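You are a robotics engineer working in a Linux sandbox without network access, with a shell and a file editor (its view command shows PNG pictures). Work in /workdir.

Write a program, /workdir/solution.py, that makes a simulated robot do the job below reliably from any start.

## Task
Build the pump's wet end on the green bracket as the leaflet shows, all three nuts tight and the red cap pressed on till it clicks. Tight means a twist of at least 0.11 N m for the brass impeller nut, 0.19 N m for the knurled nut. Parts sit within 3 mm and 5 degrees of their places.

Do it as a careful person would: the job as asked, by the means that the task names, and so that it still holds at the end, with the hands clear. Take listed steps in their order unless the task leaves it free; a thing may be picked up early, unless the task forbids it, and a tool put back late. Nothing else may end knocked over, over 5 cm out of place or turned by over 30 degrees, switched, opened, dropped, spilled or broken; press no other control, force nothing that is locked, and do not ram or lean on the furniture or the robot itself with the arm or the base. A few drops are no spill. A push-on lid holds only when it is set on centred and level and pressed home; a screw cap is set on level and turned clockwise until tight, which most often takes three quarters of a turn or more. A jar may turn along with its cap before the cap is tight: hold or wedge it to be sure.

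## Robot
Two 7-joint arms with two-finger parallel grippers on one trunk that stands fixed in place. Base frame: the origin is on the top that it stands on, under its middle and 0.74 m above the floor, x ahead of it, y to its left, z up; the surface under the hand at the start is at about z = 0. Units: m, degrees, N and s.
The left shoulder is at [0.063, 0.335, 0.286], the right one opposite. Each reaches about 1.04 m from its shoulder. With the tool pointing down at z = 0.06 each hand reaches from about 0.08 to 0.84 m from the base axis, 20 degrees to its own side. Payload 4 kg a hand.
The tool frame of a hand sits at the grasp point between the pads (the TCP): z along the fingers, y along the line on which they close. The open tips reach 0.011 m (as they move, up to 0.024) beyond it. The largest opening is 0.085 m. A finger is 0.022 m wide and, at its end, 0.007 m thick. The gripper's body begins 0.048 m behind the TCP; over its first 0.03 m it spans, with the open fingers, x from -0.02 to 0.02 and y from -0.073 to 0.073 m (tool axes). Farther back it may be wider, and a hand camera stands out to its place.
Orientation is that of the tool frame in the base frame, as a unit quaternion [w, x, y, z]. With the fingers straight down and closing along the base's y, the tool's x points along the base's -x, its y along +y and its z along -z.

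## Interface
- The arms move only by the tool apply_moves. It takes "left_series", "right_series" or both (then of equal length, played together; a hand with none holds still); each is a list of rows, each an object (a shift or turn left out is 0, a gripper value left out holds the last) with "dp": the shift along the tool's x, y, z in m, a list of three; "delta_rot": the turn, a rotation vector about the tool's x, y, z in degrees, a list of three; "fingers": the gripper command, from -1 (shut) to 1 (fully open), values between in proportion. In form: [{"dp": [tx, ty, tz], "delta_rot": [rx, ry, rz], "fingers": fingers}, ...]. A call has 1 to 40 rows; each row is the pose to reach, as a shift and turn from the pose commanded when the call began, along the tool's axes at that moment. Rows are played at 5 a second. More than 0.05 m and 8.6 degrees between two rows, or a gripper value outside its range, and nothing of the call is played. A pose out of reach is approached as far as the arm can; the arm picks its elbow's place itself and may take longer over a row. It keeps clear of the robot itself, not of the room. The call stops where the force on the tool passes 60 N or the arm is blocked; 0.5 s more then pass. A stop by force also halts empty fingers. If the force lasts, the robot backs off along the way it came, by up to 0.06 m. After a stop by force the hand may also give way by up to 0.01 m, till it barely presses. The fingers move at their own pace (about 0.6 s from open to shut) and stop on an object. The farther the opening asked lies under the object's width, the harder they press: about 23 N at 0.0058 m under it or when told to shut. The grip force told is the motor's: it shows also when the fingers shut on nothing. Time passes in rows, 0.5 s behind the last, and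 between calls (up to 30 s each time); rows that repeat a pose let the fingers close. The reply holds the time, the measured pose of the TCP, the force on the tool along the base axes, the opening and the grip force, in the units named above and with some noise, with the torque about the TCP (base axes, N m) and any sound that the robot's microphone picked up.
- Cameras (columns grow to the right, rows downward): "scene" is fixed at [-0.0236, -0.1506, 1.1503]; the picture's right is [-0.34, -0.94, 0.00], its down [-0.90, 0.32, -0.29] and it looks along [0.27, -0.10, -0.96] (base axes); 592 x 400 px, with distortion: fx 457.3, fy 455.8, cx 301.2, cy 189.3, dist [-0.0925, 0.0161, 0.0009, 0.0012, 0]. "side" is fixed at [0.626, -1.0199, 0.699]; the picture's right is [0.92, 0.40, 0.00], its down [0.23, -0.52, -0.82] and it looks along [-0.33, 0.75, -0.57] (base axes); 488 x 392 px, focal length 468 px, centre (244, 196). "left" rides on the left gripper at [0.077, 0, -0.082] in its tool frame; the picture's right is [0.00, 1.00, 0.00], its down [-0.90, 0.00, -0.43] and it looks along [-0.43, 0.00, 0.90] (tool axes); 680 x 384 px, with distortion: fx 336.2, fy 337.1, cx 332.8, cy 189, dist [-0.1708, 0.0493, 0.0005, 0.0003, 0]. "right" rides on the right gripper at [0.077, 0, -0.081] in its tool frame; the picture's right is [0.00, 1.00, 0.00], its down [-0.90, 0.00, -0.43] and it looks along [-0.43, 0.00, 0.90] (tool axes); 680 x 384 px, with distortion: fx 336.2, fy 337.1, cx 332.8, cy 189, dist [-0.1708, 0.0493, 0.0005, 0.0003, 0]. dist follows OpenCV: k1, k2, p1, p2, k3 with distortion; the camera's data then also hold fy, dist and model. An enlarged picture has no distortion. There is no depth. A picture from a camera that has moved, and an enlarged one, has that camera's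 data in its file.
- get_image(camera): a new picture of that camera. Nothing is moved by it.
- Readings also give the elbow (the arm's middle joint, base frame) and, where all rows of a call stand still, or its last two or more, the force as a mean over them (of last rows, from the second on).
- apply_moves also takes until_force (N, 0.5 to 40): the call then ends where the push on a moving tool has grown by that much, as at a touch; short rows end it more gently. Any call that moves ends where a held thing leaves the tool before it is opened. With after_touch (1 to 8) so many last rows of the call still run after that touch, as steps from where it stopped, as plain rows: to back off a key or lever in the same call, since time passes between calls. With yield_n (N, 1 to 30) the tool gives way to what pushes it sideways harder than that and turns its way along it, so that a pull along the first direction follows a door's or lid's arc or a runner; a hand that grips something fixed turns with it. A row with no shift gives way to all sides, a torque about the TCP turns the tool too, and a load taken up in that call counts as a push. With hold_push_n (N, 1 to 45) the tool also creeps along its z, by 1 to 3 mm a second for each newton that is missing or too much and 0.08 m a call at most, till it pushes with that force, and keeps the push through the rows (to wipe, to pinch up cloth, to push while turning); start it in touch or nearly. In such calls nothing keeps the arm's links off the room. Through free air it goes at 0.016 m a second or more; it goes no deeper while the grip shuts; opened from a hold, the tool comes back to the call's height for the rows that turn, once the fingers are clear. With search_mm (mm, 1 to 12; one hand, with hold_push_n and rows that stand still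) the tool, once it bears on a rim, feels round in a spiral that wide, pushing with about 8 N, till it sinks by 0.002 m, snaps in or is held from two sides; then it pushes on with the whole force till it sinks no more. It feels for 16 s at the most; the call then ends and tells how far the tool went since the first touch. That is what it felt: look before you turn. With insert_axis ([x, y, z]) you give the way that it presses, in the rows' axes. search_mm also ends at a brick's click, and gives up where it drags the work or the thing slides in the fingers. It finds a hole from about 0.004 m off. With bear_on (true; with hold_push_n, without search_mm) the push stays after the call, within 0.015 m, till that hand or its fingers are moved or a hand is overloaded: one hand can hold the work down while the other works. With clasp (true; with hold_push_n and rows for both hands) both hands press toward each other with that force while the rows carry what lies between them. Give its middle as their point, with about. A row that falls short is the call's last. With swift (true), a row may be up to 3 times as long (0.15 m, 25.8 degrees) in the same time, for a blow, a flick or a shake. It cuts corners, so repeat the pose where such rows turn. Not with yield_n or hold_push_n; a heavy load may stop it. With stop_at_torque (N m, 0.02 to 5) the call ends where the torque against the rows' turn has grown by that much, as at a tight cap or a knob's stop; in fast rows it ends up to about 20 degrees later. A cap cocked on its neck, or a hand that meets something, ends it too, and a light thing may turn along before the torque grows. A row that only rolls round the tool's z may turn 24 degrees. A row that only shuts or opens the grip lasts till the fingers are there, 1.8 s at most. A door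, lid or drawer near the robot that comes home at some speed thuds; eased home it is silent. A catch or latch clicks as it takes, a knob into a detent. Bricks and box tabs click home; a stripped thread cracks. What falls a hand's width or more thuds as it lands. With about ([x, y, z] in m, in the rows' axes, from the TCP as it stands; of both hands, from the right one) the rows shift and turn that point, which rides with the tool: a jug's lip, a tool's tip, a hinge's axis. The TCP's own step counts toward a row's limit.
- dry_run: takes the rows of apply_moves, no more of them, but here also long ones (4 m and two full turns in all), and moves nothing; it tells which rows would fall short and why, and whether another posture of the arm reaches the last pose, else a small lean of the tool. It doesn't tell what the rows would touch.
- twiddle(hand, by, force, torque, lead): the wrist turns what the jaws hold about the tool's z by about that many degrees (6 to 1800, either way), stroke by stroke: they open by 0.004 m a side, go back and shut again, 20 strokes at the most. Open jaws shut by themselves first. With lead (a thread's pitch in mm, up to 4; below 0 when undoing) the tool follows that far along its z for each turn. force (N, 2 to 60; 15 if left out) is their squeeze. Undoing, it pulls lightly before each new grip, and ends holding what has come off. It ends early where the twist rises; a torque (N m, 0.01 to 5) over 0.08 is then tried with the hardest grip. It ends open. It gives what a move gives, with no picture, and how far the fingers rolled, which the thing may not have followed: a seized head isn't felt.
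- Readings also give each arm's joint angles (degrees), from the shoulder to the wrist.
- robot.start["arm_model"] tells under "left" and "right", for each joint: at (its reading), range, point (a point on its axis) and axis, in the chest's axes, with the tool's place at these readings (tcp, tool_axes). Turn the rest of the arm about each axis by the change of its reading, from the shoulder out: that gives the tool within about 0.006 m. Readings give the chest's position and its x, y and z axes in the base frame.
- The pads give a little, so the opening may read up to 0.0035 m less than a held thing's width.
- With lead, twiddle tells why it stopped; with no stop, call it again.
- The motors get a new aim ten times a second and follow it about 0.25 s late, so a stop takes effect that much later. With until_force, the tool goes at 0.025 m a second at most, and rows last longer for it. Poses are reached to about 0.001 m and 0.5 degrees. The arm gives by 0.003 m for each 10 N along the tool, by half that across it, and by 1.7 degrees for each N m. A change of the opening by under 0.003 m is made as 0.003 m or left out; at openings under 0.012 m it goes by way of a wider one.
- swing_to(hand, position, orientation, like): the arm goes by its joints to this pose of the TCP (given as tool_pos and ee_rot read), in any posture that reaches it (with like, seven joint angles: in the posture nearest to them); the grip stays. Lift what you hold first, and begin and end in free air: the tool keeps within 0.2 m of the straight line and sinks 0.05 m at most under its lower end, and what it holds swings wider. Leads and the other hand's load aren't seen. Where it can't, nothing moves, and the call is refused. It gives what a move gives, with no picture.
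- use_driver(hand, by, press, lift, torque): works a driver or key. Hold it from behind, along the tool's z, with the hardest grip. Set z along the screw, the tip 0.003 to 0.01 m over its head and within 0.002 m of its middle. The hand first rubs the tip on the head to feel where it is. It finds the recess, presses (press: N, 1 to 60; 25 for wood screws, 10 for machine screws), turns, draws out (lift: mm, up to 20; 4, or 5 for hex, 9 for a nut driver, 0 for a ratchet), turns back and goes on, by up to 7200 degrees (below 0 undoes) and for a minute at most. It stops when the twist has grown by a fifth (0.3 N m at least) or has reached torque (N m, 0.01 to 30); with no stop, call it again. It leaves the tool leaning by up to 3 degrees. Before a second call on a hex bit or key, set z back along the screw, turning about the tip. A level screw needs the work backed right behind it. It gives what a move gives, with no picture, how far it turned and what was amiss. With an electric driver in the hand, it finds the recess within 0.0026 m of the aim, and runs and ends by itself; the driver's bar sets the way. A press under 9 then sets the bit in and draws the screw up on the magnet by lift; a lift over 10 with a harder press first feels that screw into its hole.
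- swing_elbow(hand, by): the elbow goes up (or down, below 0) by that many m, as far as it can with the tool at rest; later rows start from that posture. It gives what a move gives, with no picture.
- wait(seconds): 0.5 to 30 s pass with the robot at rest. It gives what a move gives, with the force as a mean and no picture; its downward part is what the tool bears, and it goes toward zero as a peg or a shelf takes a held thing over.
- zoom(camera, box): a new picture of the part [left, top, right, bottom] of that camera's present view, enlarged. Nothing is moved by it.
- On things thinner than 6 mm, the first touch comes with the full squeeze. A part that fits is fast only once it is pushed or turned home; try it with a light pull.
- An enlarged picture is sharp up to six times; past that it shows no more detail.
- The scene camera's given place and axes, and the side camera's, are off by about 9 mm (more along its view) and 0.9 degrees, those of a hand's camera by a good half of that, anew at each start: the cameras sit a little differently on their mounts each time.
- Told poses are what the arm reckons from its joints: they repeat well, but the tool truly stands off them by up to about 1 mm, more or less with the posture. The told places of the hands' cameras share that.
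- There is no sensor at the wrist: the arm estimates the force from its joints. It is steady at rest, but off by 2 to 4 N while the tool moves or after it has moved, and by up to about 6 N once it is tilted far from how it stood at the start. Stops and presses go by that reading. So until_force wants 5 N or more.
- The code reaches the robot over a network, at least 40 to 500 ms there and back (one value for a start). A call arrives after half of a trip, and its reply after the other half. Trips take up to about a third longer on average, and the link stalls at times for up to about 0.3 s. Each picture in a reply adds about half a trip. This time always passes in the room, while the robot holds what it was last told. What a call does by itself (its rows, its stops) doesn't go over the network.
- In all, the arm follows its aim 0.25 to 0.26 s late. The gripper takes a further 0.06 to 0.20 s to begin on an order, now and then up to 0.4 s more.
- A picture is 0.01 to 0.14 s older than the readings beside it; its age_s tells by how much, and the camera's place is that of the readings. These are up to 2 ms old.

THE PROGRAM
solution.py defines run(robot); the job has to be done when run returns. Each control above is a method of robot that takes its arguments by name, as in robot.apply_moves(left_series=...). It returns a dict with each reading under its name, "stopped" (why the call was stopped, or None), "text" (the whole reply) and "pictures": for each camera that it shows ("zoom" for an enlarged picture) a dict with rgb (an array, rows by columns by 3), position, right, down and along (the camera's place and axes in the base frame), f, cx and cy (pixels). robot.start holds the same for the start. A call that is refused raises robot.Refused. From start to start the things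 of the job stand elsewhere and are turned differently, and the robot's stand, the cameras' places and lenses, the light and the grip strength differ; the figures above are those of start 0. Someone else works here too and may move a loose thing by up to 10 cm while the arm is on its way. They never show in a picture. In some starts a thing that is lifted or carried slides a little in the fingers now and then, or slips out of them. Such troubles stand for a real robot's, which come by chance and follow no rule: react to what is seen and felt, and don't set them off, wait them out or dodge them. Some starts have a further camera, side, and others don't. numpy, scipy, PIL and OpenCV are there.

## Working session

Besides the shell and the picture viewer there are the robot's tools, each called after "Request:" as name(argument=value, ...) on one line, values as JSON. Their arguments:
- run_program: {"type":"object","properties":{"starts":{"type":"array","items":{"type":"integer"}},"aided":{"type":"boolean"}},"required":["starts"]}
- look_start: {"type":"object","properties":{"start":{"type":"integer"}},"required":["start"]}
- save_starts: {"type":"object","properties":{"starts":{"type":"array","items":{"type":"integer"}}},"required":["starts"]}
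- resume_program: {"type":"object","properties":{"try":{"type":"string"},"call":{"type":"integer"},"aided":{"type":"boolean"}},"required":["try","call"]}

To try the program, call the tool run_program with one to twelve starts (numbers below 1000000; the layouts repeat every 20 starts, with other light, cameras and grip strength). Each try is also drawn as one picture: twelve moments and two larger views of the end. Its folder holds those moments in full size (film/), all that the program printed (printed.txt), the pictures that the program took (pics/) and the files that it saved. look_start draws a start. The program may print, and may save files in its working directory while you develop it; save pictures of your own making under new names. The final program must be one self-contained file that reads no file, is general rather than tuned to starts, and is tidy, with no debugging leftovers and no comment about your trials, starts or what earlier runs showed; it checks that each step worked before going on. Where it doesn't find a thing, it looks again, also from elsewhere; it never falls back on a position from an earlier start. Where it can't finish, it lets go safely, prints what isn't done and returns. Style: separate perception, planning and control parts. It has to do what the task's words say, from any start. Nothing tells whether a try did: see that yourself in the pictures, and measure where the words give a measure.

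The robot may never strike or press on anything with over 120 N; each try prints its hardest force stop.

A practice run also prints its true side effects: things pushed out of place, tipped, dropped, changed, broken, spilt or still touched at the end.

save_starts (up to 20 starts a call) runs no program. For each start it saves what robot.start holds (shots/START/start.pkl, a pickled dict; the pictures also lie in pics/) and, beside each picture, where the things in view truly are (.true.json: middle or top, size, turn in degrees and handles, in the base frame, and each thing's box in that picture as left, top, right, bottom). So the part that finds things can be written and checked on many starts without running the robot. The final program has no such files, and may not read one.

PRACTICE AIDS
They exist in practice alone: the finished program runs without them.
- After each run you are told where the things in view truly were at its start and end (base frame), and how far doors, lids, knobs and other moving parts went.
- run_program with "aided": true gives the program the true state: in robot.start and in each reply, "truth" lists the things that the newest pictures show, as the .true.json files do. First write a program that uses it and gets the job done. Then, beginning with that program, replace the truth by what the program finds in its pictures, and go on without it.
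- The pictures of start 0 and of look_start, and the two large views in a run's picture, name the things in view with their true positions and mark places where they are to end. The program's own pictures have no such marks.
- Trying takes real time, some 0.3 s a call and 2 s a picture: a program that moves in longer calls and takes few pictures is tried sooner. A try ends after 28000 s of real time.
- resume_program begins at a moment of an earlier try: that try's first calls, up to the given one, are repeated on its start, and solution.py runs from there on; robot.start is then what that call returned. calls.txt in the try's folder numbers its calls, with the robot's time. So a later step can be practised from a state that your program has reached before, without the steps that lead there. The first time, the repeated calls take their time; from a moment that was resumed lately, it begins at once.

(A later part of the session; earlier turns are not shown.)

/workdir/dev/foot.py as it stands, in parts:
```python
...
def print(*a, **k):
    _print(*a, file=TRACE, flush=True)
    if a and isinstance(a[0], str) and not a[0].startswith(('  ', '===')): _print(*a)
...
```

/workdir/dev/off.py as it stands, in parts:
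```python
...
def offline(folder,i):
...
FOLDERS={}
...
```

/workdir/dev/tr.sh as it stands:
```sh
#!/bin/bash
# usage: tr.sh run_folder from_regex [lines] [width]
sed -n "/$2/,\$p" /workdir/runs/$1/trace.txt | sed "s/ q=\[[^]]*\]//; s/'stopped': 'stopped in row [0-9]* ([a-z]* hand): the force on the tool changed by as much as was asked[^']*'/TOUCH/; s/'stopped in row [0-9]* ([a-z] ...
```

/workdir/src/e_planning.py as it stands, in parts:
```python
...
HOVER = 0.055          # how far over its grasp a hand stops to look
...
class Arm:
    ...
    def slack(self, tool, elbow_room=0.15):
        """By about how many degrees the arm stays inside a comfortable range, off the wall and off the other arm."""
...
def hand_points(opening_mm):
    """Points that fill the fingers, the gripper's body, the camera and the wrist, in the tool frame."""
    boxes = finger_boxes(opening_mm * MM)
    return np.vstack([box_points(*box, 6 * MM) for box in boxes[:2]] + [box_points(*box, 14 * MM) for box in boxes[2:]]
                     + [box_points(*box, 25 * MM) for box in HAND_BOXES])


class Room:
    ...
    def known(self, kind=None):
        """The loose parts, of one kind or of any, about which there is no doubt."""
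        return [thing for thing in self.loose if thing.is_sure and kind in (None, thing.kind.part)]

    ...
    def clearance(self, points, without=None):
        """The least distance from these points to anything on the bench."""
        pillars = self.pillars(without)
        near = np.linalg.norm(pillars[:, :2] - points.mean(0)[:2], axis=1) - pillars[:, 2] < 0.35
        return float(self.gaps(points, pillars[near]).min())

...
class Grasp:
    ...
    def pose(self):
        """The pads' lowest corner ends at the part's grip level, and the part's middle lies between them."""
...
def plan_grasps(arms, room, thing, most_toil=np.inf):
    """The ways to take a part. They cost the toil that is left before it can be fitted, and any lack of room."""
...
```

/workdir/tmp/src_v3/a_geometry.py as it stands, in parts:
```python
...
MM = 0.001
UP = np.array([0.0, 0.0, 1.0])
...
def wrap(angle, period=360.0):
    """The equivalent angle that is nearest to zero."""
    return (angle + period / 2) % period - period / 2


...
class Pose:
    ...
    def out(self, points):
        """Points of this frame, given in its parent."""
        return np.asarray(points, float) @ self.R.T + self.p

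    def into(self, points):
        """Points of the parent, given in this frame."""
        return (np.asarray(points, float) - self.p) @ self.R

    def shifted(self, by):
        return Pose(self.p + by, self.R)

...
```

```bash
cd /workdir && cat src/f_*.py src/g_*.py
```

```text
# ======================================================================================
# Control: the hands
# ======================================================================================

class Trouble(Exception):
    """A step did not work out."""


class Link:
    """The line to the robot, with its latest readings and the sounds that it has heard."""

    def __init__(self, robot):
        self.robot, self.readings, self.sounds = robot, robot.start, ""

    def call(self, name, **arguments):
        try:
            reply = getattr(self.robot, name)(**arguments)
        except self.robot.Refused as refusal:
            raise Trouble(f"the robot refused {name}: {refusal}") from refusal
        if "left_tool_pos" in reply:
            self.readings = reply
        self.sounds += str(reply.get("heard") or "")
        return reply

    def has_heard(self, *sounds):
        return any(sound in self.sounds for sound in sounds)


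class Hand:
    """One arm with its gripper and its camera."""

    def __init__(self, link, side):
        self.link, self.side, self.arm = link, side, Arm(link.readings, side)
        picture = link.readings["pictures"][side]
        self.lens = Lens(picture)
        self.told_mount = self.pose.inverse() @ told_camera(picture)
        self.mount_error = Pose()
        self.bracket = None        # where this hand finds the bracket
        self.aim = self.pose       # the pose last commanded
        self.opening = WIDEST      # the opening last commanded
        self.held = None           # a Thing, its pose in the tool frame
        self.grip = 0.0            # the opening at which it was taken

    def reading(self, name):
        return self.link.readings[f"{self.side}_{name}"]

    @property
    def pose(self):
        w, x, y, z = self.reading("ee_rot")
        return Pose(self.reading("tool_pos"), Rotation.from_quat([x, y, z, w]).as_matrix())

    @property
    def width(self):
        return self.reading("grip_width")

    @property
    def twist(self):
        """How far the elbow has wandered round from its place on top."""
        return abs(self.reading("joint angles")[2])

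    @property
    def skeleton(self):
        return self.arm.skeleton(np.array(self.reading("elbow")), self.pose)

    @property
    def mount(self):
        return self.told_mount @ self.mount_error

    @property
    def body(self):
        """Points of the hand and of what it holds, in the tool frame."""
        if self.held:
            return np.vstack([hand_points(round(self.grip / MM)), self.held.pose.out(self.held.kind.hull)])
        return hand_points(round(max(self.opening, self.width) / MM))

    @property
    def load(self):
        """The pose of what it holds."""
        return self.pose @ self.held.pose

    def rows(self, poses):
        steps = [self.aim.inverse() @ pose for pose in poses]
        fingers = float(np.clip(2 * self.opening / WIDEST - 1, -1, 1))
        return {f"{self.side}_series": [{"dp": step.p.tolist(), "delta_rot": rotvec_of(step.R).tolist(), "fingers": fingers}
                                        for step in steps]}

    def follow(self, poses, rest=0, **options):
        """Moves through the poses and rests for so many rows. Returns why it was stopped, or None."""
        poses, stopped = list(poses) + [poses[-1]] * rest, None
        while poses and not stopped:
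            count = 1
            while count < min(40, len(poses)) and length(rotvec_of(self.aim.R.T @ poses[count].R)) < 165:
                count += 1
            stopped = self.link.call("apply_moves", **self.rows(poses[:count]), **options)["stopped"]
            self.aim, poses = poses[count - 1], poses[count:]
            if any("out of reach" in name for name in self.link.readings):
                stopped = stopped or "the arm fell short"
        if stopped or "hold_push_n" in options:
            self.aim = self.pose
        if self.held and (self.width < self.grip / 2 or "left the tool" in str(stopped)):
            name, self.held = self.held.kind.name, None
            raise Trouble(f"the {name} left the fingers")
        return stopped

    def move(self, goal, rest=0):
        """A straight move through free air."""
        stopped = self.follow(straight(self.aim, goal), rest)
        if stopped:
            raise Trouble(stopped)

    def feel(self, goal, force, step=0.01):
        """A slow straight move that ends at a touch, with the aim on its line. Returns the touch's height, or None."""
        start, way = self.aim, goal.p - self.aim.p
        if not self.follow(straight(start, goal, step), rest=1, until_force=force):
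            return None
        height = self.pose.p[2]
        self.follow([self.aim])
        self.aim = between(start, goal, (self.pose.p - start.p) @ way / max(way @ way, MM ** 2))
        return height

    def lower(self, goal, force, deep_enough, step=0.01):
        """Feels its way down toward the goal. Returns False if it is stopped twice at the same height, above deep_enough."""
        last = np.inf
        for _ in range(4):
            height = self.feel(goal, force, step)
            if height is None or height < deep_enough:
                if height and self.pose.p[2] > height + 0.7 * MM:
                    self.move(self.aim.at_height(height + 0.3 * MM))
                return True
            if abs(height - last) < MM:
                break
            last = height
            self.move(goal.at_height(last + 3 * MM), rest=1)
        return False

    def feel_about(self):
        """Bears down on what it touches and feels round in a small spiral for the way in."""
        self.follow([self.aim], rest=2, hold_push_n=9, search_mm=2, insert_axis=(-UP @ self.aim.R).tolist())

    def settle(self, goal, within=0.35 * MM):
        """Goes to a pose and takes out what the arm misses it by. Short steps stick, so each new try takes a run-up."""
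        self.move(goal, rest=2)
        for attempt in range(7):
            miss, askew = self.pose.p - goal.p, length(rotvec_of(goal.R.T @ self.pose.R)) > 0.7
            if length(miss[:2]) < within and abs(miss[2]) < MM and not askew:
                return
            self.aim = Pose(goal.p + miss * (1 if length(miss) > MM else 0.5), self.pose.R if askew else goal.R)
            self.follow([goal.shifted(direction(140 * attempt) * 2.5 * MM + UP * MM), goal], rest=2)

    def set_opening(self, opening):
        self.opening = opening
        self.follow([self.aim], rest=1)

    def let_go(self):
        self.held = None
        self.set_opening(min(WIDEST, self.grip + 9 * MM))

    def swing(self, goal):
        """Goes by the joints to a pose high over everything, and into the posture with the elbow up."""
        x, y, z, w = Rotation.from_matrix(goal.R).as_quat()
        stopped = self.link.call("swing_to", hand=self.side, position=goal.p.tolist(), orientation=[w, x, y, z],
                                 like=self.arm.posture(goal).tolist())["stopped"]
        self.aim = self.pose if stopped else goal
        if stopped:
            raise Trouble(stopped)

    def can_follow(self, poses):
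        """Whether the robot finds these poses in reach and clear of itself."""
        poses = poses[::-1][::len(poses) // 40 + 1][::-1]
        return "fall short" not in self.link.call("dry_run", **self.rows(poses))["text"]

    def roll(self, by):
        now = self.arm.polar(self.aim)
        stopped = self.follow(sweep(self.arm, [now, now + [0, 0, 0, by, 0]]), rest=1)
        if stopped:
            raise Trouble(stopped)

    def twiddle(self, by, pitch, torque):
        """Turns the nut between the open fingers. Returns whether the twist rose to the torque.

        The hand first goes back by whole flats, so that its strokes keep to the middle of the wrist's range.
        """
        flats = round((180 + np.sign(by) * min(abs(by), 180) / 2 - self.arm.polar(self.aim)[3]) / 60)
        if flats:
            self.roll(60 * flats)
        stopped = self.link.call("twiddle", hand=self.side, by=float(by), force=15, torque=torque, lead=pitch)["stopped"]
        self.aim, self.opening = Pose.tool(self.pose.p, self.pose.yaw), self.width
        if stopped and "twist" not in stopped:
            raise Trouble(stopped)
        return bool(stopped)

    def view_of(self, picture):
        """A picture of this hand's camera, with the fingers marked as hiding what lies behind them."""
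        camera = told_camera(picture) @ self.mount_error
        view = View(picture, camera, camera @ self.mount.inverse())
        for low, high in finger_boxes(self.width):
            view.cover(view.tool.out(box_points(np.minimum(low, high) - MM, np.maximum(low, high) + MM)))
        return view

    def look(self, points=None):
        """A view of everything ahead, or an enlarged one of these points."""
        if points is None:
            return self.view_of(self.link.call("get_image", camera=self.side)["pictures"][self.side])
        pixels = self.lens.pixels((self.pose @ self.mount).into(points))
        return self.zoom(zoom_box(pixels, self.lens.size))

    def look_at(self, thing, margin=5 * MM):
        low, high = np.array([[-1, -1, 0], [1, 1, 0]]) * thing.kind.radius + [[0, 0, 0], [0, 0, thing.kind.height]]
        return self.look(thing.pose.out(box_points(low - margin, high + margin)))

    def zoom(self, box):
        return self.view_of(self.link.call("zoom", camera=self.side, box=box)["pictures"]["zoom"])


# ======================================================================================
# Control: getting about, and looking round the bench
# ======================================================================================

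MOST_TWIST = 55


class Crew:
    """The two hands. One of them works while the other waits out of the way."""

    def __init__(self, robot):
        self.link = Link(robot)
        self.hands = {side: Hand(self.link, side) for side in SIDES}
        self.arms = {side: hand.arm for side, hand in self.hands.items()}
        self.room = Room(self.arms.values())
        self.active = None

    def other(self, hand):
        return next(other for other in self.hands.values() if other is not hand)

    def go(self, hand, goal, rest=0):
        route = plan_route(hand.arm, self.room, hand.aim, goal, hand.body, hand.held)
        stopped = hand.follow(route, rest) if route else "there is no clear way"
        if stopped:
            raise Trouble(stopped)

    def try_to_go(self, hand, goal, beyond=()):
        """Goes to the goal, and comes to rest there, if the robot can get there and to the poses beyond it."""
        route = plan_route(hand.arm, self.room, hand.aim, goal, hand.body if hand.held else hand_points(85), hand.held)
        if not route or not hand.can_follow(route + list(beyond)):
            return False
        stopped = hand.follow(route, rest=4)
        if stopped:
            raise Trouble(stopped)
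        return True

    def go_home(self, hand, most_twist=MOST_TWIST):
        """Takes a hand high over the bench, and there brings its elbow up again if it has wandered."""
        home = plan_home(hand.arm, self.room, hand.arm.polar(hand.aim)[3])
        self.go(hand, home)
        if hand.twist > most_twist:
            hand.swing(home)

    def park(self, hand):
        self.go_home(hand)
        hand.swing(hand.arm.parking)
        self.active = None

    def park_both(self):
        """Gives each arm its place to wait and takes it there, the one that is in the other's way first."""
        waiting = sorted(self.hands.values(), key=lambda hand: length(hand.pose.p - self.room.bracket.p))
        for hand in waiting:
            hand.arm.parking = plan_parking(hand.arm, self.room, self.other(hand).arm)
        for _ in range(6):
            hand = waiting.pop(0)
            hand.arm.neighbour = self.other(hand).skeleton
            try:
                self.park(hand)
            except Trouble:
                waiting.append(hand)
            if not waiting:
                for hand in self.hands.values():
                    hand.arm.neighbour = self.other(hand).skeleton
                return
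        raise Trouble("the arms cannot get out of each other's way")

    def engage(self, hand):
        """Makes this the working hand, with its elbow well up."""
        if self.active is not hand:
            if self.active:
                self.park(self.active)
            hand.arm.neighbour = self.other(hand).skeleton
            hand.swing(plan_home(hand.arm, self.room))
            self.active = hand
        elif hand.twist > MOST_TWIST and not hand.held:
            self.go_home(hand)

    def travel(self, hand, goal, rest=0):
        self.engage(hand)
        self.go(hand, goal, rest)

    def turn_eye(self, hand, point, yaw, lean, distance):
        """Turns the hand's camera on a point, from about the side that is asked. Returns whether that could be done."""
        self.engage(hand)
        poses = plan_eyes(hand.arm, self.room, hand.mount, point, yaw, lean, distance)
        return any(self.try_to_go(hand, pose) for pose in islice(poses, 8))


class Scout:
    """Finds out where things are, and enters them in the room."""

    def __init__(self, crew):
        self.crew, self.room, self.hands = crew, crew.room, list(crew.hands.values())
        self.fixed_cameras = {name: Lens(picture) for name, picture in crew.link.readings["pictures"].items() if name not in SIDES}

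    def fixed_view(self, camera, box=None):
        if box:
            picture = self.crew.link.call("zoom", camera=camera, box=box)["pictures"]["zoom"]
        else:
            picture = self.crew.link.call("get_image", camera=camera)["pictures"][camera]
        return View(picture, told_camera(picture))

    def wide_views(self):
        return [self.fixed_view(camera) for camera in self.fixed_cameras] + [hand.look() for hand in self.hands]

    def map_bench(self):
        """Finds the bracket and the leaflet, and takes the arms out of the way."""
        self.room.bracket, views = self.seek_bracket()
        self.place_leaflet(views, self.room.bracket.nudged([0, 300, 0, 0, 0, 0]))
        self.crew.park_both()

    def seek_bracket(self):
        """Returns the bracket's pose and the views that were taken. Till it is found, the hands only draw back and turn."""
        for turn_by in (0, 0, 45, -45, 90, -90, None):
            views = self.wide_views()
            bracket = find_bracket(views[-2:]) or find_bracket(
                [self.fixed_view(camera, box) for camera, lens in self.fixed_cameras.items() for box in tile_boxes(lens.size)])
            if bracket:
                return bracket, views
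            for hand in self.hands if turn_by is not None else ():
                now = hand.arm.polar(hand.aim)
                drawn_back = np.r_[min(now[0], 0.3), now[1], HOME_HEIGHT, now[3:]]
                turned = np.r_[drawn_back[:3], 180 + turn_by, 0] if now[0] < 0.31 else drawn_back
                hand.follow(sweep(hand.arm, [now, drawn_back, turned]), rest=3)
        raise Trouble("the bracket is nowhere to be seen")

    def place_leaflet(self, views, near):
        leaflet, _ = fit_leaflet(views, near, 0.15, np.arange(-9, 10, 3))
        self.room.leaflet, _ = fit_leaflet(views, leaflet, 0.02, np.arange(-3, 4))

    def bracket_shape(self, bracket):
        return BRACKET.shape.among([(thing.kind.shape, bracket.inverse() @ thing.pose) for thing in self.room.built])

    def calibrate(self, hand):
        """Looks at the bracket from several sides, to learn how the hand's camera sits and where the bracket is."""
        if hand.bracket:
            return
        near, sightings, span = self.room.bracket, [], 0.04
        hand.opening = WIDEST
        for yaw, lean in ((180, 15), (115, -10), (245, -10), (180, -25), (140, 10), (220, 10), (90, 0), (270, 0)):
            if not self.crew.turn_eye(hand, near.out([0, 0, 0.06]), yaw, lean, 0.29):
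                continue
            view = hand.look(near.out(box_points((-0.07 - span, -0.05 - span, 0), (0.07 + span, 0.05 + span, SHAFT_TOP))))
            seen = fit_bracket_closely(view, self.bracket_shape(near), near, span)
            if seen.score > 0.45:
                sightings.append((view.camera, view.camera.inverse() @ seen.pose))
                near, span = Pose.upright(seen.pose.p * [1, 1, 0], seen.pose.yaw), 0.02
            answers = [solve_mount(chosen, near) for chosen in combinations(sightings, 4)]
            mount_error, bracket, miss = min(answers, key=lambda answer: answer[2], default=(None, None, np.inf))
            if miss < 0.5 * MM:
                first = not any(other.bracket for other in self.hands)
                hand.mount_error, hand.bracket, self.room.bracket = mount_error, bracket, bracket
                if first:
                    self.check_leaflet(hand)
                return
        raise Trouble(f"the {hand.side} camera's views of the bracket do not agree")

    def check_leaflet(self, hand):
        """Looks at the leaflet with a camera that is known to be true."""
        leaflet = self.room.leaflet
        yaw = (leaflet.yaw + 90 - heading(leaflet.p - hand.arm.shoulder)) % 360
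        if self.crew.turn_eye(hand, leaflet.out([0, -0.07, 0.04]), np.clip(yaw, 110, 250), 0, 0.45):
            self.place_leaflet([hand.look()], leaflet)

    def mask(self, view):
        """Marks what hides the bench in a view."""
        profile = (LEAFLET_FOOT * 1.06, -LEAFLET_FOOT, LEAFLET_FOOT + LEAFLET_RISE * [1, 1, 1.03])
        corners = [point + [sign * 0.51 * LEAFLET_SIZE[0], 0, 0] for sign in (1, -1) for point in profile]
        view.cover(self.room.leaflet.out(np.vstack([np.linspace(a, b, 12) for a, b in product(corners, corners)])))
        view.cover(self.room.bracket.out(box_points(-PLATE_SIZE * [0.5, 0.5, 0], PLATE_SIZE * [0.5, 0.5, 1])))
        for thing in self.room.built:
            view.cover(thing.pose.out(thing.kind.hull))
        for x, y, radius, top in self.room.robot:
            view.cover(np.vstack([ring_points(radius, z, 8) for z in np.linspace(0, top, 12)]) + [x, y, 0])
        return view

    def missing(self, kind):
        """How many parts of a kind are neither built in nor known to be on the bench."""
        return self.room.unbuilt(kind) - len(self.room.known(kind))

    def identify(self, hand, guesses):
        """Takes an enlarged look at a place; returns the part that stands there, or None."""
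        largest = max(guesses, key=lambda guess: guess.kind.radius)
        span = 12 * MM if any(guess.kind in self.room.upset for guess in guesses) else 4 * MM
        return recognise(self.mask(hand.look_at(largest, span + 4 * MM)), guesses, span, self.room.possible())

    def scan(self, hand, views):
        """Enters the parts that these views of the hand's camera show."""
        guesses = []
        for top, kind in product([TopView(self.mask(view)) for view in views], filter(self.room.unbuilt, PARTS)):
            guesses += top.candidates(kind, 0.28 if kind.faint else 0.45)
            if kind in self.room.upset and self.missing(kind) > 0:
                guesses += top.lumps(kind)
        guesses.sort(key=lambda guess: -guess.score)
        for sign, known in self.room.cartons.items():
            self.room.cartons[sign] = free_of_cartons(views, self.room.leaflet, sign, known)
        while guesses:
            place = guesses[0].pose.p
            here = [guess for guess in guesses if length(guess.pose.p - place) < 12 * MM]
            guesses = [guess for guess in guesses if guess not in here]
            on_free_bench = self.room.gaps(place[None] + UP * 0.005, self.room.robot)[0] > -0.02
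            is_new = all(length(thing.pose.p - place) > min(thing.kind.radius, 0.022) + 0.008 for thing in self.room.known())
            thing = self.identify(hand, here) if on_free_bench and is_new else None
            if thing:
                self.enter(thing)

    def enter(self, thing):
        """Adds a part to the room. If that makes one too many, the nearest of the others has been moved there."""
        distance = lambda other: length(other.pose.p - thing.pose.p)
        self.room.loose = [other for other in self.room.loose if other.is_sure or distance(other) > 0.02]
        thing.doubted = len(self.room.misses_at(thing)) >= 2
        others = self.room.known(thing.kind.part)
        if thing.is_sure and others and self.missing(thing.kind.part) <= 0:
            self.room.loose.remove(min(others, key=distance))
        self.room.loose.append(thing)

    def survey(self, kinds, around, height, looks):
        """Looks over the bench, outward from a place, until no part of these kinds is missing."""
        cells = self.room.free_cells()
        worth = np.exp(-np.linalg.norm(cells - around * [1, 1, 0], axis=1) / 0.15)
        for _ in range(looks):
            if not any(self.missing(kind) > 0 for kind in kinds):
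                return
            hands = sorted(self.hands, key=lambda hand: hand is not self.crew.active)
            hand, pose = plan_lookout(hands, self.room, cells, worth, height)
            if hand is None:
                return
            self.calibrate(hand)
            hand.opening = WIDEST
            self.crew.engage(hand)
            eye = (pose @ hand.mount).p
            near = np.linalg.norm((cells - eye)[:, :2], axis=1) < eye[2]
            worth[near] *= 0.7
            if self.crew.try_to_go(hand, pose):
                views = [hand.zoom(box) for box in tile_boxes(hand.lens.size)]
                self.scan(hand, views)
                patches = cells[:, None] + ring_points(0.025, 0.01, 6)
                shown = np.any([view.shows(view.pixels(patches)).all(1) for view in views], axis=0)
                worth[near & shown & self.room.in_sight(eye, cells)] *= 0.02
```

```bash
cd /workdir && cat dev/off.py tmp/o1.py tmp/o4.py; cat dev/build.sh dev/dbg.py dev/foot.py
```

```text
exec(open('/workdir/dev/ov.py').read())
class FakeRobot:
    Refused=RuntimeError
    def __init__(s,start): s.start=start
def offline(folder,i):
    n=int(folder.split('start')[1])%20
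    f=[f for f in glob.glob('/workdir/shots/*/start.pkl') if int(f.split('/')[-2])%20==n][0]
    job=Job(FakeRobot(pickle.load(open(f,'rb')))); S=pickle.load(open(f'/workdir/runs/{folder}/state{i}.pkl','rb')); K=KINDS
    r = job.room; r.bracket, r.leaflet = Pose(*S['bracket']), Pose(*S['leaflet']); r.cartons.update(S.get('cartons', {}))
    r.loose[:] = [Thing(K[n], Pose(*p), *s) for n, p, *s in S['loose']]; r.built[:] = [Thing(K[n], Pose(*p)) for n, p, *s in S['built']]
    for s, h in job.crew.hands.items():
        d = S['hands'][s]; h.told_mount, h.mount_error, h.aim, h.opening = Pose(*d['told_mount']), Pose(*d['mount_error']), Pose(*d['aim']), d['opening']
        h.bracket = d['bracket'] and Pose(*d['bracket'])
    for s, h in job.crew.hands.items(): h.arm.parking = plan_parking(h.arm, r, job.crew.other(h).arm)
    for s, h in job.crew.hands.items():
        o = job.crew.other(h).arm; h.arm.neighbour = o.skeleton(o.elbow(o.posture(o.parking)), o.parking)
    job.crew.active = S['active'] and job.crew.hands[S['active']]
    return job

FOLDERS={}
for f in sorted(glob.glob('/workdir/runs/0[12]*/state0.pkl')): FOLDERS[int(f.split('/')[-2].split('start')[1])%20]=f.split('/')[-2]
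exec(open('/workdir/dev/off.py').read()); import time
for f in sorted(glob.glob('/workdir/runs/02[67]_*/state0.pkl')):
  job=offline(f.split('/')[-2],0); room=job.room; arms=job.crew.arms
  for t in room.known():
    if length(t.pose.p)>.19 and min(length((t.pose.p-a.shoulder)[:2]) for a in arms.values())>.16: continue
    costs={g:g.cost for g in plan_grasps(arms,room,t)}; n=len(costs); t0=time.time(); r=None
    for i in range(min(n,50)):
        g=min(costs,key=costs.get); costs={o:c+o.likeness(g) for o,c in costs.items() if o is not g}
        arm=arms[g.side]; r=plan_route(arm,room,plan_home(arm,room),g.hover,hand_points(85),None)
        if r: break
    print(f.split('/')[-2],t.kind.name,(t.pose.p[:2]*1e3).round(),n,*((i,g.side,g.lean,round(g.yaw),round(g.cost),r and len(r),round(time.time()-t0,1)) if n else ()))
exec(open('/workdir/dev/off.py').read())
print(sorted(FOLDERS)); I=[]
for n in sorted(FOLDERS):
    job=offline(FOLDERS[n],0); room=job.room; arms=job.crew.arms
    im=np.full((300,300,3),255,np.uint8); P=lambda p:(int(150-p[1]*190),int(200-p[0]*190))
    cv2.polylines(im,[np.array([P(q) for q in room.leaflet.out([[-.64,.096,0],[.64,.096,0],[.64,-.7,0],[-.64,-.7,0]])])],True,(150,150,150))
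    cv2.polylines(im,[np.array([P(q) for q in room.leaflet.out([[-.21,.096,0],[.21,.096,0],[.21,-.096,0],[-.21,-.096,0]])])],True,(0,150,0))
    for x,y,r,t in room.robot: cv2.circle(im,P((x,y)),int(r*190),(0,0,0))
    cv2.circle(im,P(room.bracket.p),10,(0,150,0),-1)
    for a in arms.values(): cv2.line(im,P(a.shoulder),P(a.parking.p),(255,0,0),3)
    for t in room.known():
        G=list(islice(plan_grasps(arms,room,t,0),1)); H=G or list(islice(plan_grasps(arms,room,t),1))
        cv2.circle(im,P(t.pose.p),4,(0,200,0) if G else (0,160,255) if H else (0,0,255),-1)
    I.append(tag(im,f'{n} {len(room.known())}'))
sheet(I,cols=5,size=(300,300))
#!/bin/bash
# usage: build.sh [dev footer files...]
cd /workdir
python - "$@" <<'P'
import glob,sys
parts=[open(f).read().strip('\n') for f in sorted(glob.glob('src/[a-z]_*.py'))+sys.argv[1:]]
open('solution.py','w').write('\n\n\n'.join(parts)+'\n')
P
python -m py_compile solution.py && wc -l solution.py

# ---- dev only ----
import pickle, time, traceback
np.set_printoptions(legacy='1.25', suppress=True, precision=2, linewidth=200)
LOG = []
def overlay(view, shape, pose, im=None, col=(0, 0, 255)):
    if im is None:
        im = view.rgb[:, :, ::-1].copy()
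        cs, _ = cv2.findContours(1 - view.clear, cv2.RETR_LIST, cv2.CHAIN_APPROX_SIMPLE); cv2.drawContours(im, cs, -1, (255, 128, 0), 1)
    if shape is not None:
        _, px, n = view.edges(shape, pose)
        for p in px: cv2.circle(im, (int(p[0] * 16), int(p[1] * 16)), 14, col, -1, cv2.LINE_AA, 4)
    return im
def short(h):
    r = h.link.readings; s = h.side
    return f"t={r['time']} p={h.pose.p*1e3} yaw={h.pose.yaw:.1f} F={r[s+'_force']} Tz={r[s+'_ft_torque'][2]} w={h.width} gf={r[s+'_grip_force']} q={np.round(r[s+'_joint angles']).astype(int).tolist()}"
def extra(reply):
    return {k: v for k, v in reply.items() if not k.startswith(('left_', 'right_', 'chest')) and k not in ('text', 'pictures', 'truth', 'time', 'arm_model') and v is not None}
def pack(tag, view, **more):
    l = view.lens
    LOG.append(dict(tag=tag, rgb=view.rgb, focal=l.focal, centre=l.centre, bend=l.bend, camera=(view.camera.p, view.camera.R),
                    tool=(view.tool.p, view.tool.R) if view.tool else None, clear=np.packbits(view.clear), **more))
def save():
    pickle.dump(LOG, open('log.pkl', 'wb'))
import sys, os
VERBOSE = True
_call = Link.call
def call(self, name, **a):
    t = time.time()
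    r = _call(self, name, **a); self.count = getattr(self, 'count', 0) + 1
    if r.get('truth'): globals()['TRUTH'] = r['truth']
    if name in ('zoom', 'get_image', 'wait'): return r
    if name == 'dry_run':
        if 'short' in r['text']: print(f'  #{self.count} dry', r['text'][:200])
        return r
    s = a.get('hand') or [k for k in a if k.endswith('_series')][0][:-7]
    o = {k: (round(v, 2) if isinstance(v, float) else v) for k, v in a.items() if not k.endswith('_series') and k not in ('hand', 'position', 'orientation', 'like')}
    w, x, y, z = r[s+'_ee_rot']; P = Pose(r[s+'_tool_pos'], Rotation.from_quat([x, y, z, w]).as_matrix())
    e = {k: (v[:110] if isinstance(v, str) else v) for k, v in extra(r).items()}
    e.update({k: v for k, v in r.items() if 'out of reach' in k})
    e = {k: v for k, v in e.items() if 'joints allow' not in k}
    print(f"  #{self.count} t={r['time']} {name[:5]} {s[0]} n={len(a.get(s+'_series', []))} {o or ''} p={(P.p*1e3).round(1).tolist()} yaw={wrap(P.yaw):.1f} F={r[s+'_force']} w={r[s+'_grip_width']*1e3:.1f} q={np.round(r[s+'_joint angles']).astype(int).tolist()} {e or ''}")
    return r
Link.call = call
def show(t): return 'None' if t is None else f"{t.kind.name}{round(t.kind.attitude.tilt) or ''} {(t.pose.p*1e3).round(1).tolist()} yaw={wrap(t.pose.yaw):.1f} tilt={min(t.pose.tilt,180-t.pose.tilt):.1f} s={t.score:.2f}"
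def P2(p): return (p.p, p.R)
def wrapf(name, after):
    f = globals()[name]
    def g(*a, **k):
        r = f(*a, **k); after(r, *a, **k); return r
    globals()[name] = g
def a_rec(r, view, guesses, *a, **k):
    print('  recognise', [(g.kind.name[:5], round(g.score, 2)) for g in guesses[:2]], (guesses[0].pose.p[:2]*1e3).round().tolist(), '->', show(r), true_near(r.kind, r.pose) if r else true_near(guesses[0].kind, guesses[0].pose))
    pack('rec', view, guesses=[(g.kind.name, P2(g.pose), g.score) for g in guesses], **(dict(kind=r.kind.name, lie=round(r.kind.attitude.tilt), pose=P2(r.pose), score=r.score) if r else {}))
wrapf('recognise', a_rec)
TRUTH = None
def true_near(kind, pose):
    T = TRUTH['things'] if isinstance(TRUTH, dict) else TRUTH or []
    mid = pose.out([0, 0, kind.height / 2])
    T = [t for t in T if {'seal chamber': 'chamber', 'inlet cover': 'cover'}.get(kind.name, kind.name.split()[0]) in t['name']]
    if not T: return ''
    t = min(T, key=lambda t: length(np.array(t['centre']) - mid))
    return f" | true-est {((np.array(t['centre']) - mid)*1e3).round(1).tolist()} tilt {t.get('tilt')}"
def a_held(r, view, thing):
    print('  held', show(r), 'was', (thing.pose.p*1e3).round(1).tolist(), round(wrap(thing.pose.yaw), 1), true_near(r.kind, view.tool @ r.pose)); pack('held', view, kind=r.kind.name, pose=P2(view.tool @ r.pose), score=r.score, before=P2(thing.pose))
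wrapf('fit_held', a_held)
def a_seat(r, view, kind, seat, others):
    print('  seated', show(r), 'off', ((r.pose.p-seat.p)*1e3).round(1).tolist(), true_near(kind, r.pose)); pack('seated', view, kind=r.kind.name, pose=P2(r.pose), score=r.score, seat=P2(seat), others=[(o.kind.name, P2(o.pose)) for o in others])
wrapf('fit_seated', a_seat)
def a_cal(r, view, shape, near, span):
    print('  cal', show(r)); pack('cal', view, kind='bracket', pose=P2(r.pose), score=r.score, near=P2(near))
wrapf('fit_bracket_closely', a_cal)
def a_refit(r, view, shape, known):
    print('  refit', ((r.p-known.p)*1e3).round(2).tolist(), round(wrap(r.yaw-known.yaw), 2), round(match_score([view], shape, r), 2)); pack('refit', view, kind='bracket', pose=P2(r), known=P2(known))
wrapf('refit_bracket', a_refit)
wrapf('solve_mount', lambda r, *a: print('  mount', r[0].p*1e3, rotvec_of(r[0].R), 'bracket', r[1].p*1e3, round(wrap(r[1].yaw), 2), 'miss', round(r[2]*1e3, 2)))
def a_fb(r, views):
    print('  find_bracket', None if r is None else (r.p*1e3, round(wrap(r.yaw), 1)))
    for v in views: pack('fb', v)
wrapf('find_bracket', a_fb)
def a_leaf(r, views, near, span, turns):
    print('  leaflet', r[0].p*1e3, round(wrap(r[0].yaw), 1), round(r[1], 2))
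    if span > .1:
        for v in views: pack('leaf', v, near=P2(near))
wrapf('fit_leaflet', a_leaf)
_scan = Scout.scan
def scan(self, hand, views):
    for v in views: pack('scan', v, leaflet=P2(self.room.leaflet), bracket=P2(self.room.bracket))
    t = time.time(); _scan(self, hand, views)
    print('  scan', len(views), round(time.time()-t, 1), 's; missing', {k.name: self.missing(k) for k in PARTS if self.missing(k)})
Scout.scan = scan
_sc = Picker.spot_closely
def spot_closely(self, hand, grasp):
    g = _sc(self, hand, grasp); print('  close', show(g.thing), true_near(g.thing.kind, g.thing.pose)); return g
Picker.spot_closely = spot_closely
_take = Picker.take
def take(self, hand, grasp):
    print(f'  take {grasp.side} lean={grasp.lean} yaw={wrap(grasp.yaw):.0f} cost={grasp.cost:.0f} suits={grasp.suits}'); return _take(self, hand, grasp)
Picker.take = take
_do = Job.do
def do(self, step):
    print(f'=== step {STEPS.index(step)} {step.kind.name} call {self.crew.link.count} real {time.time()-T0:.0f}')
    snapshot(self, STEPS.index(step))
    _do(self, step)
Job.do = do
def snapshot(job, i):
    r = job.room; th = lambda L: [(t.kind.name, P2(t.pose), t.score) for t in L]
    pickle.dump(dict(i=i, count=job.crew.link.count, bracket=P2(r.bracket), leaflet=P2(r.leaflet), cartons=dict(r.cartons), loose=th(r.loose), built=th(r.built), active=job.crew.active and job.crew.active.side,
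        hands={s: dict(lens=h.lens.__dict__, told_mount=P2(h.told_mount), mount_error=P2(h.mount_error), bracket=h.bracket and P2(h.bracket), aim=P2(h.aim), opening=h.opening, parking=P2(h.arm.parking)) for s, h in job.crew.hands.items()}), open(f'state{i}.pkl', 'wb'))
_run = run
T0 = time.time()
RESUME = globals().get('RESUME')
_print = print
TRACE = open('trace.txt', 'w')
def print(*a, **k):
    _print(*a, file=TRACE, flush=True)
    if a and isinstance(a[0], str) and not a[0].startswith(('  ', '===')): _print(*a)
def resumed(robot):
    S = pickle.load(open(RESUME, 'rb')); K = {k.name: k for k in PARTS}
    pics = {c: robot.get_image(camera=c)['pictures'][c] for c in ('left', 'right', 'scene')}
    robot.start = {**robot.start, **robot.wait(seconds=0.5), 'pictures': pics}
    def prepare(job):
        r = job.room; r.bracket, r.leaflet = Pose(*S['bracket']), Pose(*S['leaflet']); job.crew.link.count = S['count'] + 4; r.cartons.update(S.get('cartons', {}))
        r.loose[:] = [Thing(K[n], Pose(*p), *s) for n, p, *s in S['loose']]; r.built[:] = [Thing(K[n], Pose(*p)) for n, p, *s in S['built']]
        for s, h in job.crew.hands.items():
            d = S['hands'][s]; h.told_mount, h.mount_error, h.aim, h.opening = Pose(*d['told_mount']), Pose(*d['mount_error']), Pose(*d['aim']), d['opening']
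            h.bracket = d['bracket'] and Pose(*d['bracket'])
        for s, h in job.crew.hands.items():
            o = job.crew.other(h); h.arm.parking = Pose(*S['hands'][s]['parking']) if 'parking' in S['hands'][s] else plan_parking(h.arm, r, o.arm)
        for s, h in job.crew.hands.items():
            o = job.crew.other(h).arm; h.arm.neighbour = o.skeleton(o.elbow(o.posture(o.parking)), o.parking)
        job.crew.active = S['active'] and job.crew.hands[S['active']]
    Job.prepare = prepare
    do1 = Job.do
    Job.do = lambda self, step: do1(self, step) if STEPS.index(step) >= S['i'] else None
def run(robot):
    global T0; T0 = time.time()
    try:
        if RESUME: resumed(robot)
        _run(robot)
    except Exception: _print(traceback.format_exc()[-900:]); print('  ' + traceback.format_exc())
    print('real', round(time.time()-T0), 'cpu', round(time.process_time())); save()
```

```bash
cd /workdir && cat > tmp/o5.py <<'E'
exec(open('/workdir/dev/off.py').read())
from collections import Counter
for n in (1,11,14,10,17):
    job=offline(FOLDERS[n],0); room=job.room; arms=job.crew.arms
    print('layout',n,FOLDERS[n],'leaflet',room.leaflet.p.round(3),round(room.leaflet.yaw),'bracket',room.bracket.p.round(3),'shoulders',[a.shoulder.round(3) for a in arms.values()], room.cartons)
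    for t in room.known():
        G=list(plan_grasps(arms,room,t))
        if len(G)>12: continue
        print(' ',t.kind.name,(t.pose.p[:2]*1e3).round(),'leaf',(room.leaflet.into(t.pose.p)[:2]*1e3).round(),len(G),[(g.side[0],g.lean,round(wrap(g.yaw))) for g in G][:12])
        why=Counter(); best=[]
        yaws=t.pose.yaw+np.arange(0,360,60 if t.kind.flats else 15)
        for (side,arm),lean in product(arms.items(),(0,12,-12,20,-20,30,-30,40,46)):
            for yaw in yaws:
                g=Grasp(t,side,yaw,lean); s=min(arm.slack(g.pose),arm.slack(g.hover))
                body=hand_points(round(g.opening/MM)); gap=min(room.clearance(g.pose.shifted(UP*r).out(body),t) for r in (0,HOVER))
                best.append((min(s/300,gap),side[0],lean,round(wrap(yaw)),round(s,1),round(gap*1e3,1)))
        best.sort(reverse=True); print('    ',[b[1:] for b in best[:6]])
E
python tmp/o5.py
```

```text
layout 1 017_start41 leaflet [0.53 0.08 0.  ] -92 bracket [ 0.27  0.15 -0.  ] shoulders [array([0.06, 0.33, 0.29]), array([ 0.06, -0.33,  0.29])] {1: 0.37, -1: 0.37}
  impeller [207. 432.] leaf [-339. -335.] 6 [('l', -20, -164), ('l', -20, -104), ('l', -30, 136), ('l', -30, -164), ('l', -30, -104), ('r', -30, 136)]
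     [('l', -30, -104, 10.5, 51.9), ('l', -20, -164, 4.8, 29.0), ('l', -30, -164, 13.7, 14.5), ('r', -30, 136, 3.9, 20.0), ('l', -20, -104, 2.4, 51.9), ('r', 46, -44, 2.1, 18.8)]
  brass nut [ 104. -223.] leaf [ 319. -415.] 1 [('r', -30, -106)]
     [('r', -30, -106, 2.8, 32.4), ('l', -30, -166, -0.0, 12.4), ('l', -30, -46, -1.3, 2.8), ('l', -20, -106, -1.4, 38.4), ('r', -30, -166, -2.5, 12.4), ('l', 46, 14, -2.8, 17.2)]
  impeller [525. 420.] leaf [-339.  -17.] 0 []
     [('r', 46, -127, 2.6, 4.6), ('r', 40, -127, 14.9, 0.8), ('l', 30, -127, 1.8, -5.5), ('l', -30, 53, 1.8, -5.5), ('l', 20, -67, 15.9, -7.0), ('l', 20, -127, 12.0, -11.6)]
  knurled nut [ 80. -24.] leaf [ 121. -446.] 0 []
     [('r', -12, 140, 3.2, -2.3), ('l', -12, 140, 11.2, -2.3), ('l', -30, 140, 7.9, -2.8), ('l', 30, -40, -0.7, -2.8), ('l', -20, 140, 9.3, -2.8), ('l', 20, -40, 3.3, -2.8)]
layout 11 026_start51 leaflet [0.46 0.22 0.  ] -48 bracket [ 0.23  0.01 -0.  ] shoulders [array([0.06, 0.33, 0.29]), array([ 0.06, -0.33,  0.29])] {1: 0.37, -1: 0.41000000000000003}
  impeller [  31. -106.] leaf [ -49. -534.] 0 []
     [('l', 46, -162, 5.1, -1.0), ('l', 0, 138, -0.4, 5.7), ('l', -12, 138, -1.4, 19.8), ('l', 40, -162, 4.8, -5.3), ('l', 12, 78, 0.5, -5.3), ('l', 12, 138, 1.6, -5.3)]
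  brass nut [ 85. 106.] leaf [-171. -351.] 11 [('l', -30, -169), ('r', 0, 11), ('r', 0, 131), ('r', 0, -169), ('r', 12, 11), ('r', 12, -109), ('r', -12, -169), ('r', 20, 11), ('r', -20, -169), ('r', 30, 11), ('r', -30, -169)]
     [('r', -12, -169, 5.1, 9.9), ('r', 20, 11, 4.2, 9.8), ('r', -20, -169, 4.2, 9.8), ('r', 0, -169, 4.7, 9.8), ('r', 0, 131, 4.7, 8.8), ('r', 0, 11, 4.7, 6.6)]
layout 14 027_start54 leaflet [0.57 0.06 0.  ] -89 bracket [ 0.27  0.05 -0.  ] shoulders [array([0.06, 0.33, 0.29]), array([ 0.06, -0.33,  0.29])] {1: 0.37, -1: 0.37}
  impeller [199. 229.] leaf [-175. -371.] 7 [('l', -20, -176), ('l', -30, -176), ('r', -12, 124), ('r', -12, -176), ('r', -20, 64), ('r', -20, -176), ('r', -30, -176)]
     [('l', -30, -176, 9.6, 33.9), ('r', -30, -176, 7.1, 33.9), ('r', 46, 4, 5.1, 29.5), ('r', -20, -176, 4.3, 38.4), ('r', 40, -56, 3.7, 11.6), ('r', 40, 4, 2.9, 31.3)]
  spring seal [79. 30.] leaf [  23. -493.] 2 [('l', -12, -135), ('r', -12, -135)]
     [('r', -12, -135, 9.6, 0.3), ('l', -12, -135, 1.3, 0.3), ('r', -20, -135, 7.5, -0.2), ('r', -30, -135, 5.4, -0.3), ('r', 20, 45, 1.3, -1.6), ('r', 40, 30, -0.3, -4.3)]
  impeller [226. 402.] leaf [-347. -341.] 6 [('l', -20, 177), ('l', -20, -123), ('l', -30, 177), ('l', -30, -123), ('r', -20, 117), ('r', -30, 117)]
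     [('l', -30, 177, 13.2, 56.5), ('l', -30, -123, 12.3, 94.5), ('l', -20, 177, 4.5, 83.4), ('l', -20, -123, 3.8, 87.2), ('r', -30, 117, 2.9, 49.7), ('r', 46, -63, 1.4, 54.8)]
layout 10 026_start50 leaflet [0.43 0.31 0.  ] -3 bracket [ 0.4   0.02 -0.  ] shoulders [array([0.06, 0.33, 0.29]), array([ 0.06, -0.33,  0.29])] {1: 0.37, -1: 0.37}
  spring seal [57. 67.] leaf [-357. -261.] 6 [('r', -12, -135), ('r', -12, -120), ('r', -20, -150), ('r', -20, -135), ('r', 30, 30), ('r', -30, -150)]
     [('r', 40, 30, 1.7, 5.8), ('r', 30, 30, 4.6, 5.3), ('r', -30, -150, 4.6, 5.3), ('r', -12, -120, 1.5, 9.8), ('r', -20, -135, 1.5, 8.6), ('r', 46, 30, 1.4, 6.2)]
layout 17 027_start57 leaflet [ 0.56 -0.11  0.  ] -135 bracket [ 0.3   0.06 -0.  ] shoulders [array([0.06, 0.33, 0.29]), array([ 0.06, -0.33,  0.29])] {1: 0.37, -1: 0.37}
  knurled nut [ 155. -271.] leaf [ 396. -178.] 5 [('l', -30, -118), ('l', -30, -103), ('r', -30, -148), ('r', -30, -133), ('r', -30, -118)]
     [('r', -30, -148, 2.1, 6.2), ('r', -30, -133, 1.7, 15.2), ('l', -30, -118, 1.1, 17.7), ('r', -30, -118, 0.4, 17.7), ('l', -30, -103, 0.1, 12.2), ('l', -30, -133, -1.0, 15.2)]
```

```bash
cd /workdir && ls runs | tr '\n' ' '; echo; for f in 017_start41 026_start51 027_start57; do echo == $f; cat runs/$f/printed.txt | cut -c1-150 | head -20; done; dev/tr.sh 017_start41 'take|===' 60 120; dev/tr.sh 026_start51 'take|===' 60 120
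```

```text
002_start14 003_start14 004_start14 005_start14 006_start14 007_start3 008_start3 009_start3 010_start3 011_start20 011_start21 011_start22 011_start24 011_start25 011_start26 011_start27 011_start28 011_start29 011_start30 012_start6 013_start6 014_start6 015_start12 015_start9 016_start12 017_start40 017_start41 017_start45 017_start49 018_start12 019_start45 020_start45 021_start42 021_start43 021_start44 021_start46 021_start47 021_start48 022_start47 023_start42 024_start42 025_start42 025_start43 026_start50 026_start51 026_start52 026_start53 027_start54 027_start55 027_start56 027_start57 027_start58 027_start59 
== 017_start41
Trouble with the seal chamber: it is no longer where it was.
Trouble with the impeller: the fingers met something.
Trouble with the diffuser ring: the diffuser ring left the fingers.
Trouble with the impeller: none is to be seen within reach.
Trouble with the impeller: none is to be seen within reach.
Trouble with the impeller: none is to be seen within reach.
Trouble with the impeller: none is to be seen within reach.
Trouble with the impeller: none is to be seen within reach.
Trouble with the impeller: none is to be seen within reach.
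Trouble with the impeller: none is to be seen within reach.
Trouble with the impeller: none is to be seen within reach.
Stopping: the impeller could not be managed.
Not done: impeller, brass nut, inlet cover, knurled nut, knurled nut, red cap.
real 289 cpu 54
== 026_start51
DROPPED ceramic seal ring [459. -80. 141.] from bracket 252
Trouble with the ceramic seal ring: it left the fingers.
Trouble with the spring seal: it cannot be taken as it has to be fitted.
Trouble with the spring seal: it cannot be taken as it has to be fitted.
Trouble with the spring seal: it cannot be taken as it has to be fitted.
Trouble with the spring seal: it cannot be taken as it has to be fitted.
Trouble with the spring seal: it cannot be taken as it has to be fitted.
Trouble with the spring seal: it cannot be taken as it has to be fitted.
Trouble with the spring seal: it cannot be taken as it has to be fitted.
Trouble with the spring seal: it cannot be taken as it has to be fitted.
Trouble with the spring seal: it cannot be taken as it has to be fitted.
Trouble with the spring seal: it cannot be taken as it has to be fitted.
Trouble with the spring seal: it cannot be taken as it has to be fitted.
Trouble with the spring seal: it cannot be taken as it has to be fitted.
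Stopping: the spring seal could not be managed.
Not done: spring seal, seal chamber, impeller, diffuser ring, impeller, diffuser ring, impeller, brass nut, inlet cover, knurled nut, knurled nut, red
real 727 cpu 77
== 027_start57
Trouble with the inlet cover: none is to be seen within reach.
Trouble with the inlet cover: none is to be seen within reach.
Trouble with the inlet cover: none is to be seen within reach.
Trouble with the inlet cover: none is to be seen within reach.
Trouble with the knurled nut: none is to be seen within reach.
Trouble with the red cap: stopped in row 1 (right hand): the held thing left the tool; the commanded pose is now the measured one.
The wet end is built.
real 1700 cpu 398
```

```bash
cd /workdir && ls runs/017_start41 runs/017_start41/film | head -40; ls shots | head -30
```

```text
runs/017_start41:
calls.txt
film
film.png
log.pkl
pics
printed.txt
solution.py
state0.pkl
state1.pkl
state2.pkl
state3.pkl
state4.pkl
state5.pkl
state6.pkl
state7.pkl
trace.txt

runs/017_start41/film:
00_0s.png
01_28s.png
02_52s.png
03_74s.png
04_97s.png
05_128s.png
06_172s.png
07_215s.png
08_269s.png
09_344s.png
10_426s.png
11_522s.png
0
1
10
11
12
13
14
15
16
17
18
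19
2
3
4
5
6
7
8
9
```

```bash
cd /workdir && ls shots/1/pics; python - <<'E'
import cv2,numpy as np,glob
I=[]
for n in (1,11):
    fs=sorted(glob.glob(f'shots/{n}/pics/*scene.png')+glob.glob(f'shots/{n}/pics/*side.png'))
    for f in fs:
        im=cv2.imread(f); im=cv2.resize(im,(740,500)); I.append(im)
while len(I)<4: I.append(np.zeros_like(I[0]))
cv2.imwrite('tmp/a.png',np.vstack([np.hstack(I[:2]),np.hstack(I[2:4])]))
E
grep -a -E 'take|===' runs/017_start41/trace.txt | cut -c1-110 | head -40
```

```text
000_left.json
000_left.png
000_left.true.json
000_right.json
000_right.png
000_right.true.json
000_scene.json
000_scene.png
000_scene.true.json
000_side.json
000_side.png
000_side.true.json
=== step 0 ceramic seal ring call 63 real 54
=== step 1 spring seal call 84 real 72
=== step 2 seal chamber call 122 real 98
=== step 3 impeller call 156 real 124
=== step 4 diffuser ring call 185 real 154
=== step 5 impeller call 207 real 170
=== step 6 diffuser ring call 257 real 203
=== step 7 impeller call 318 real 240
```

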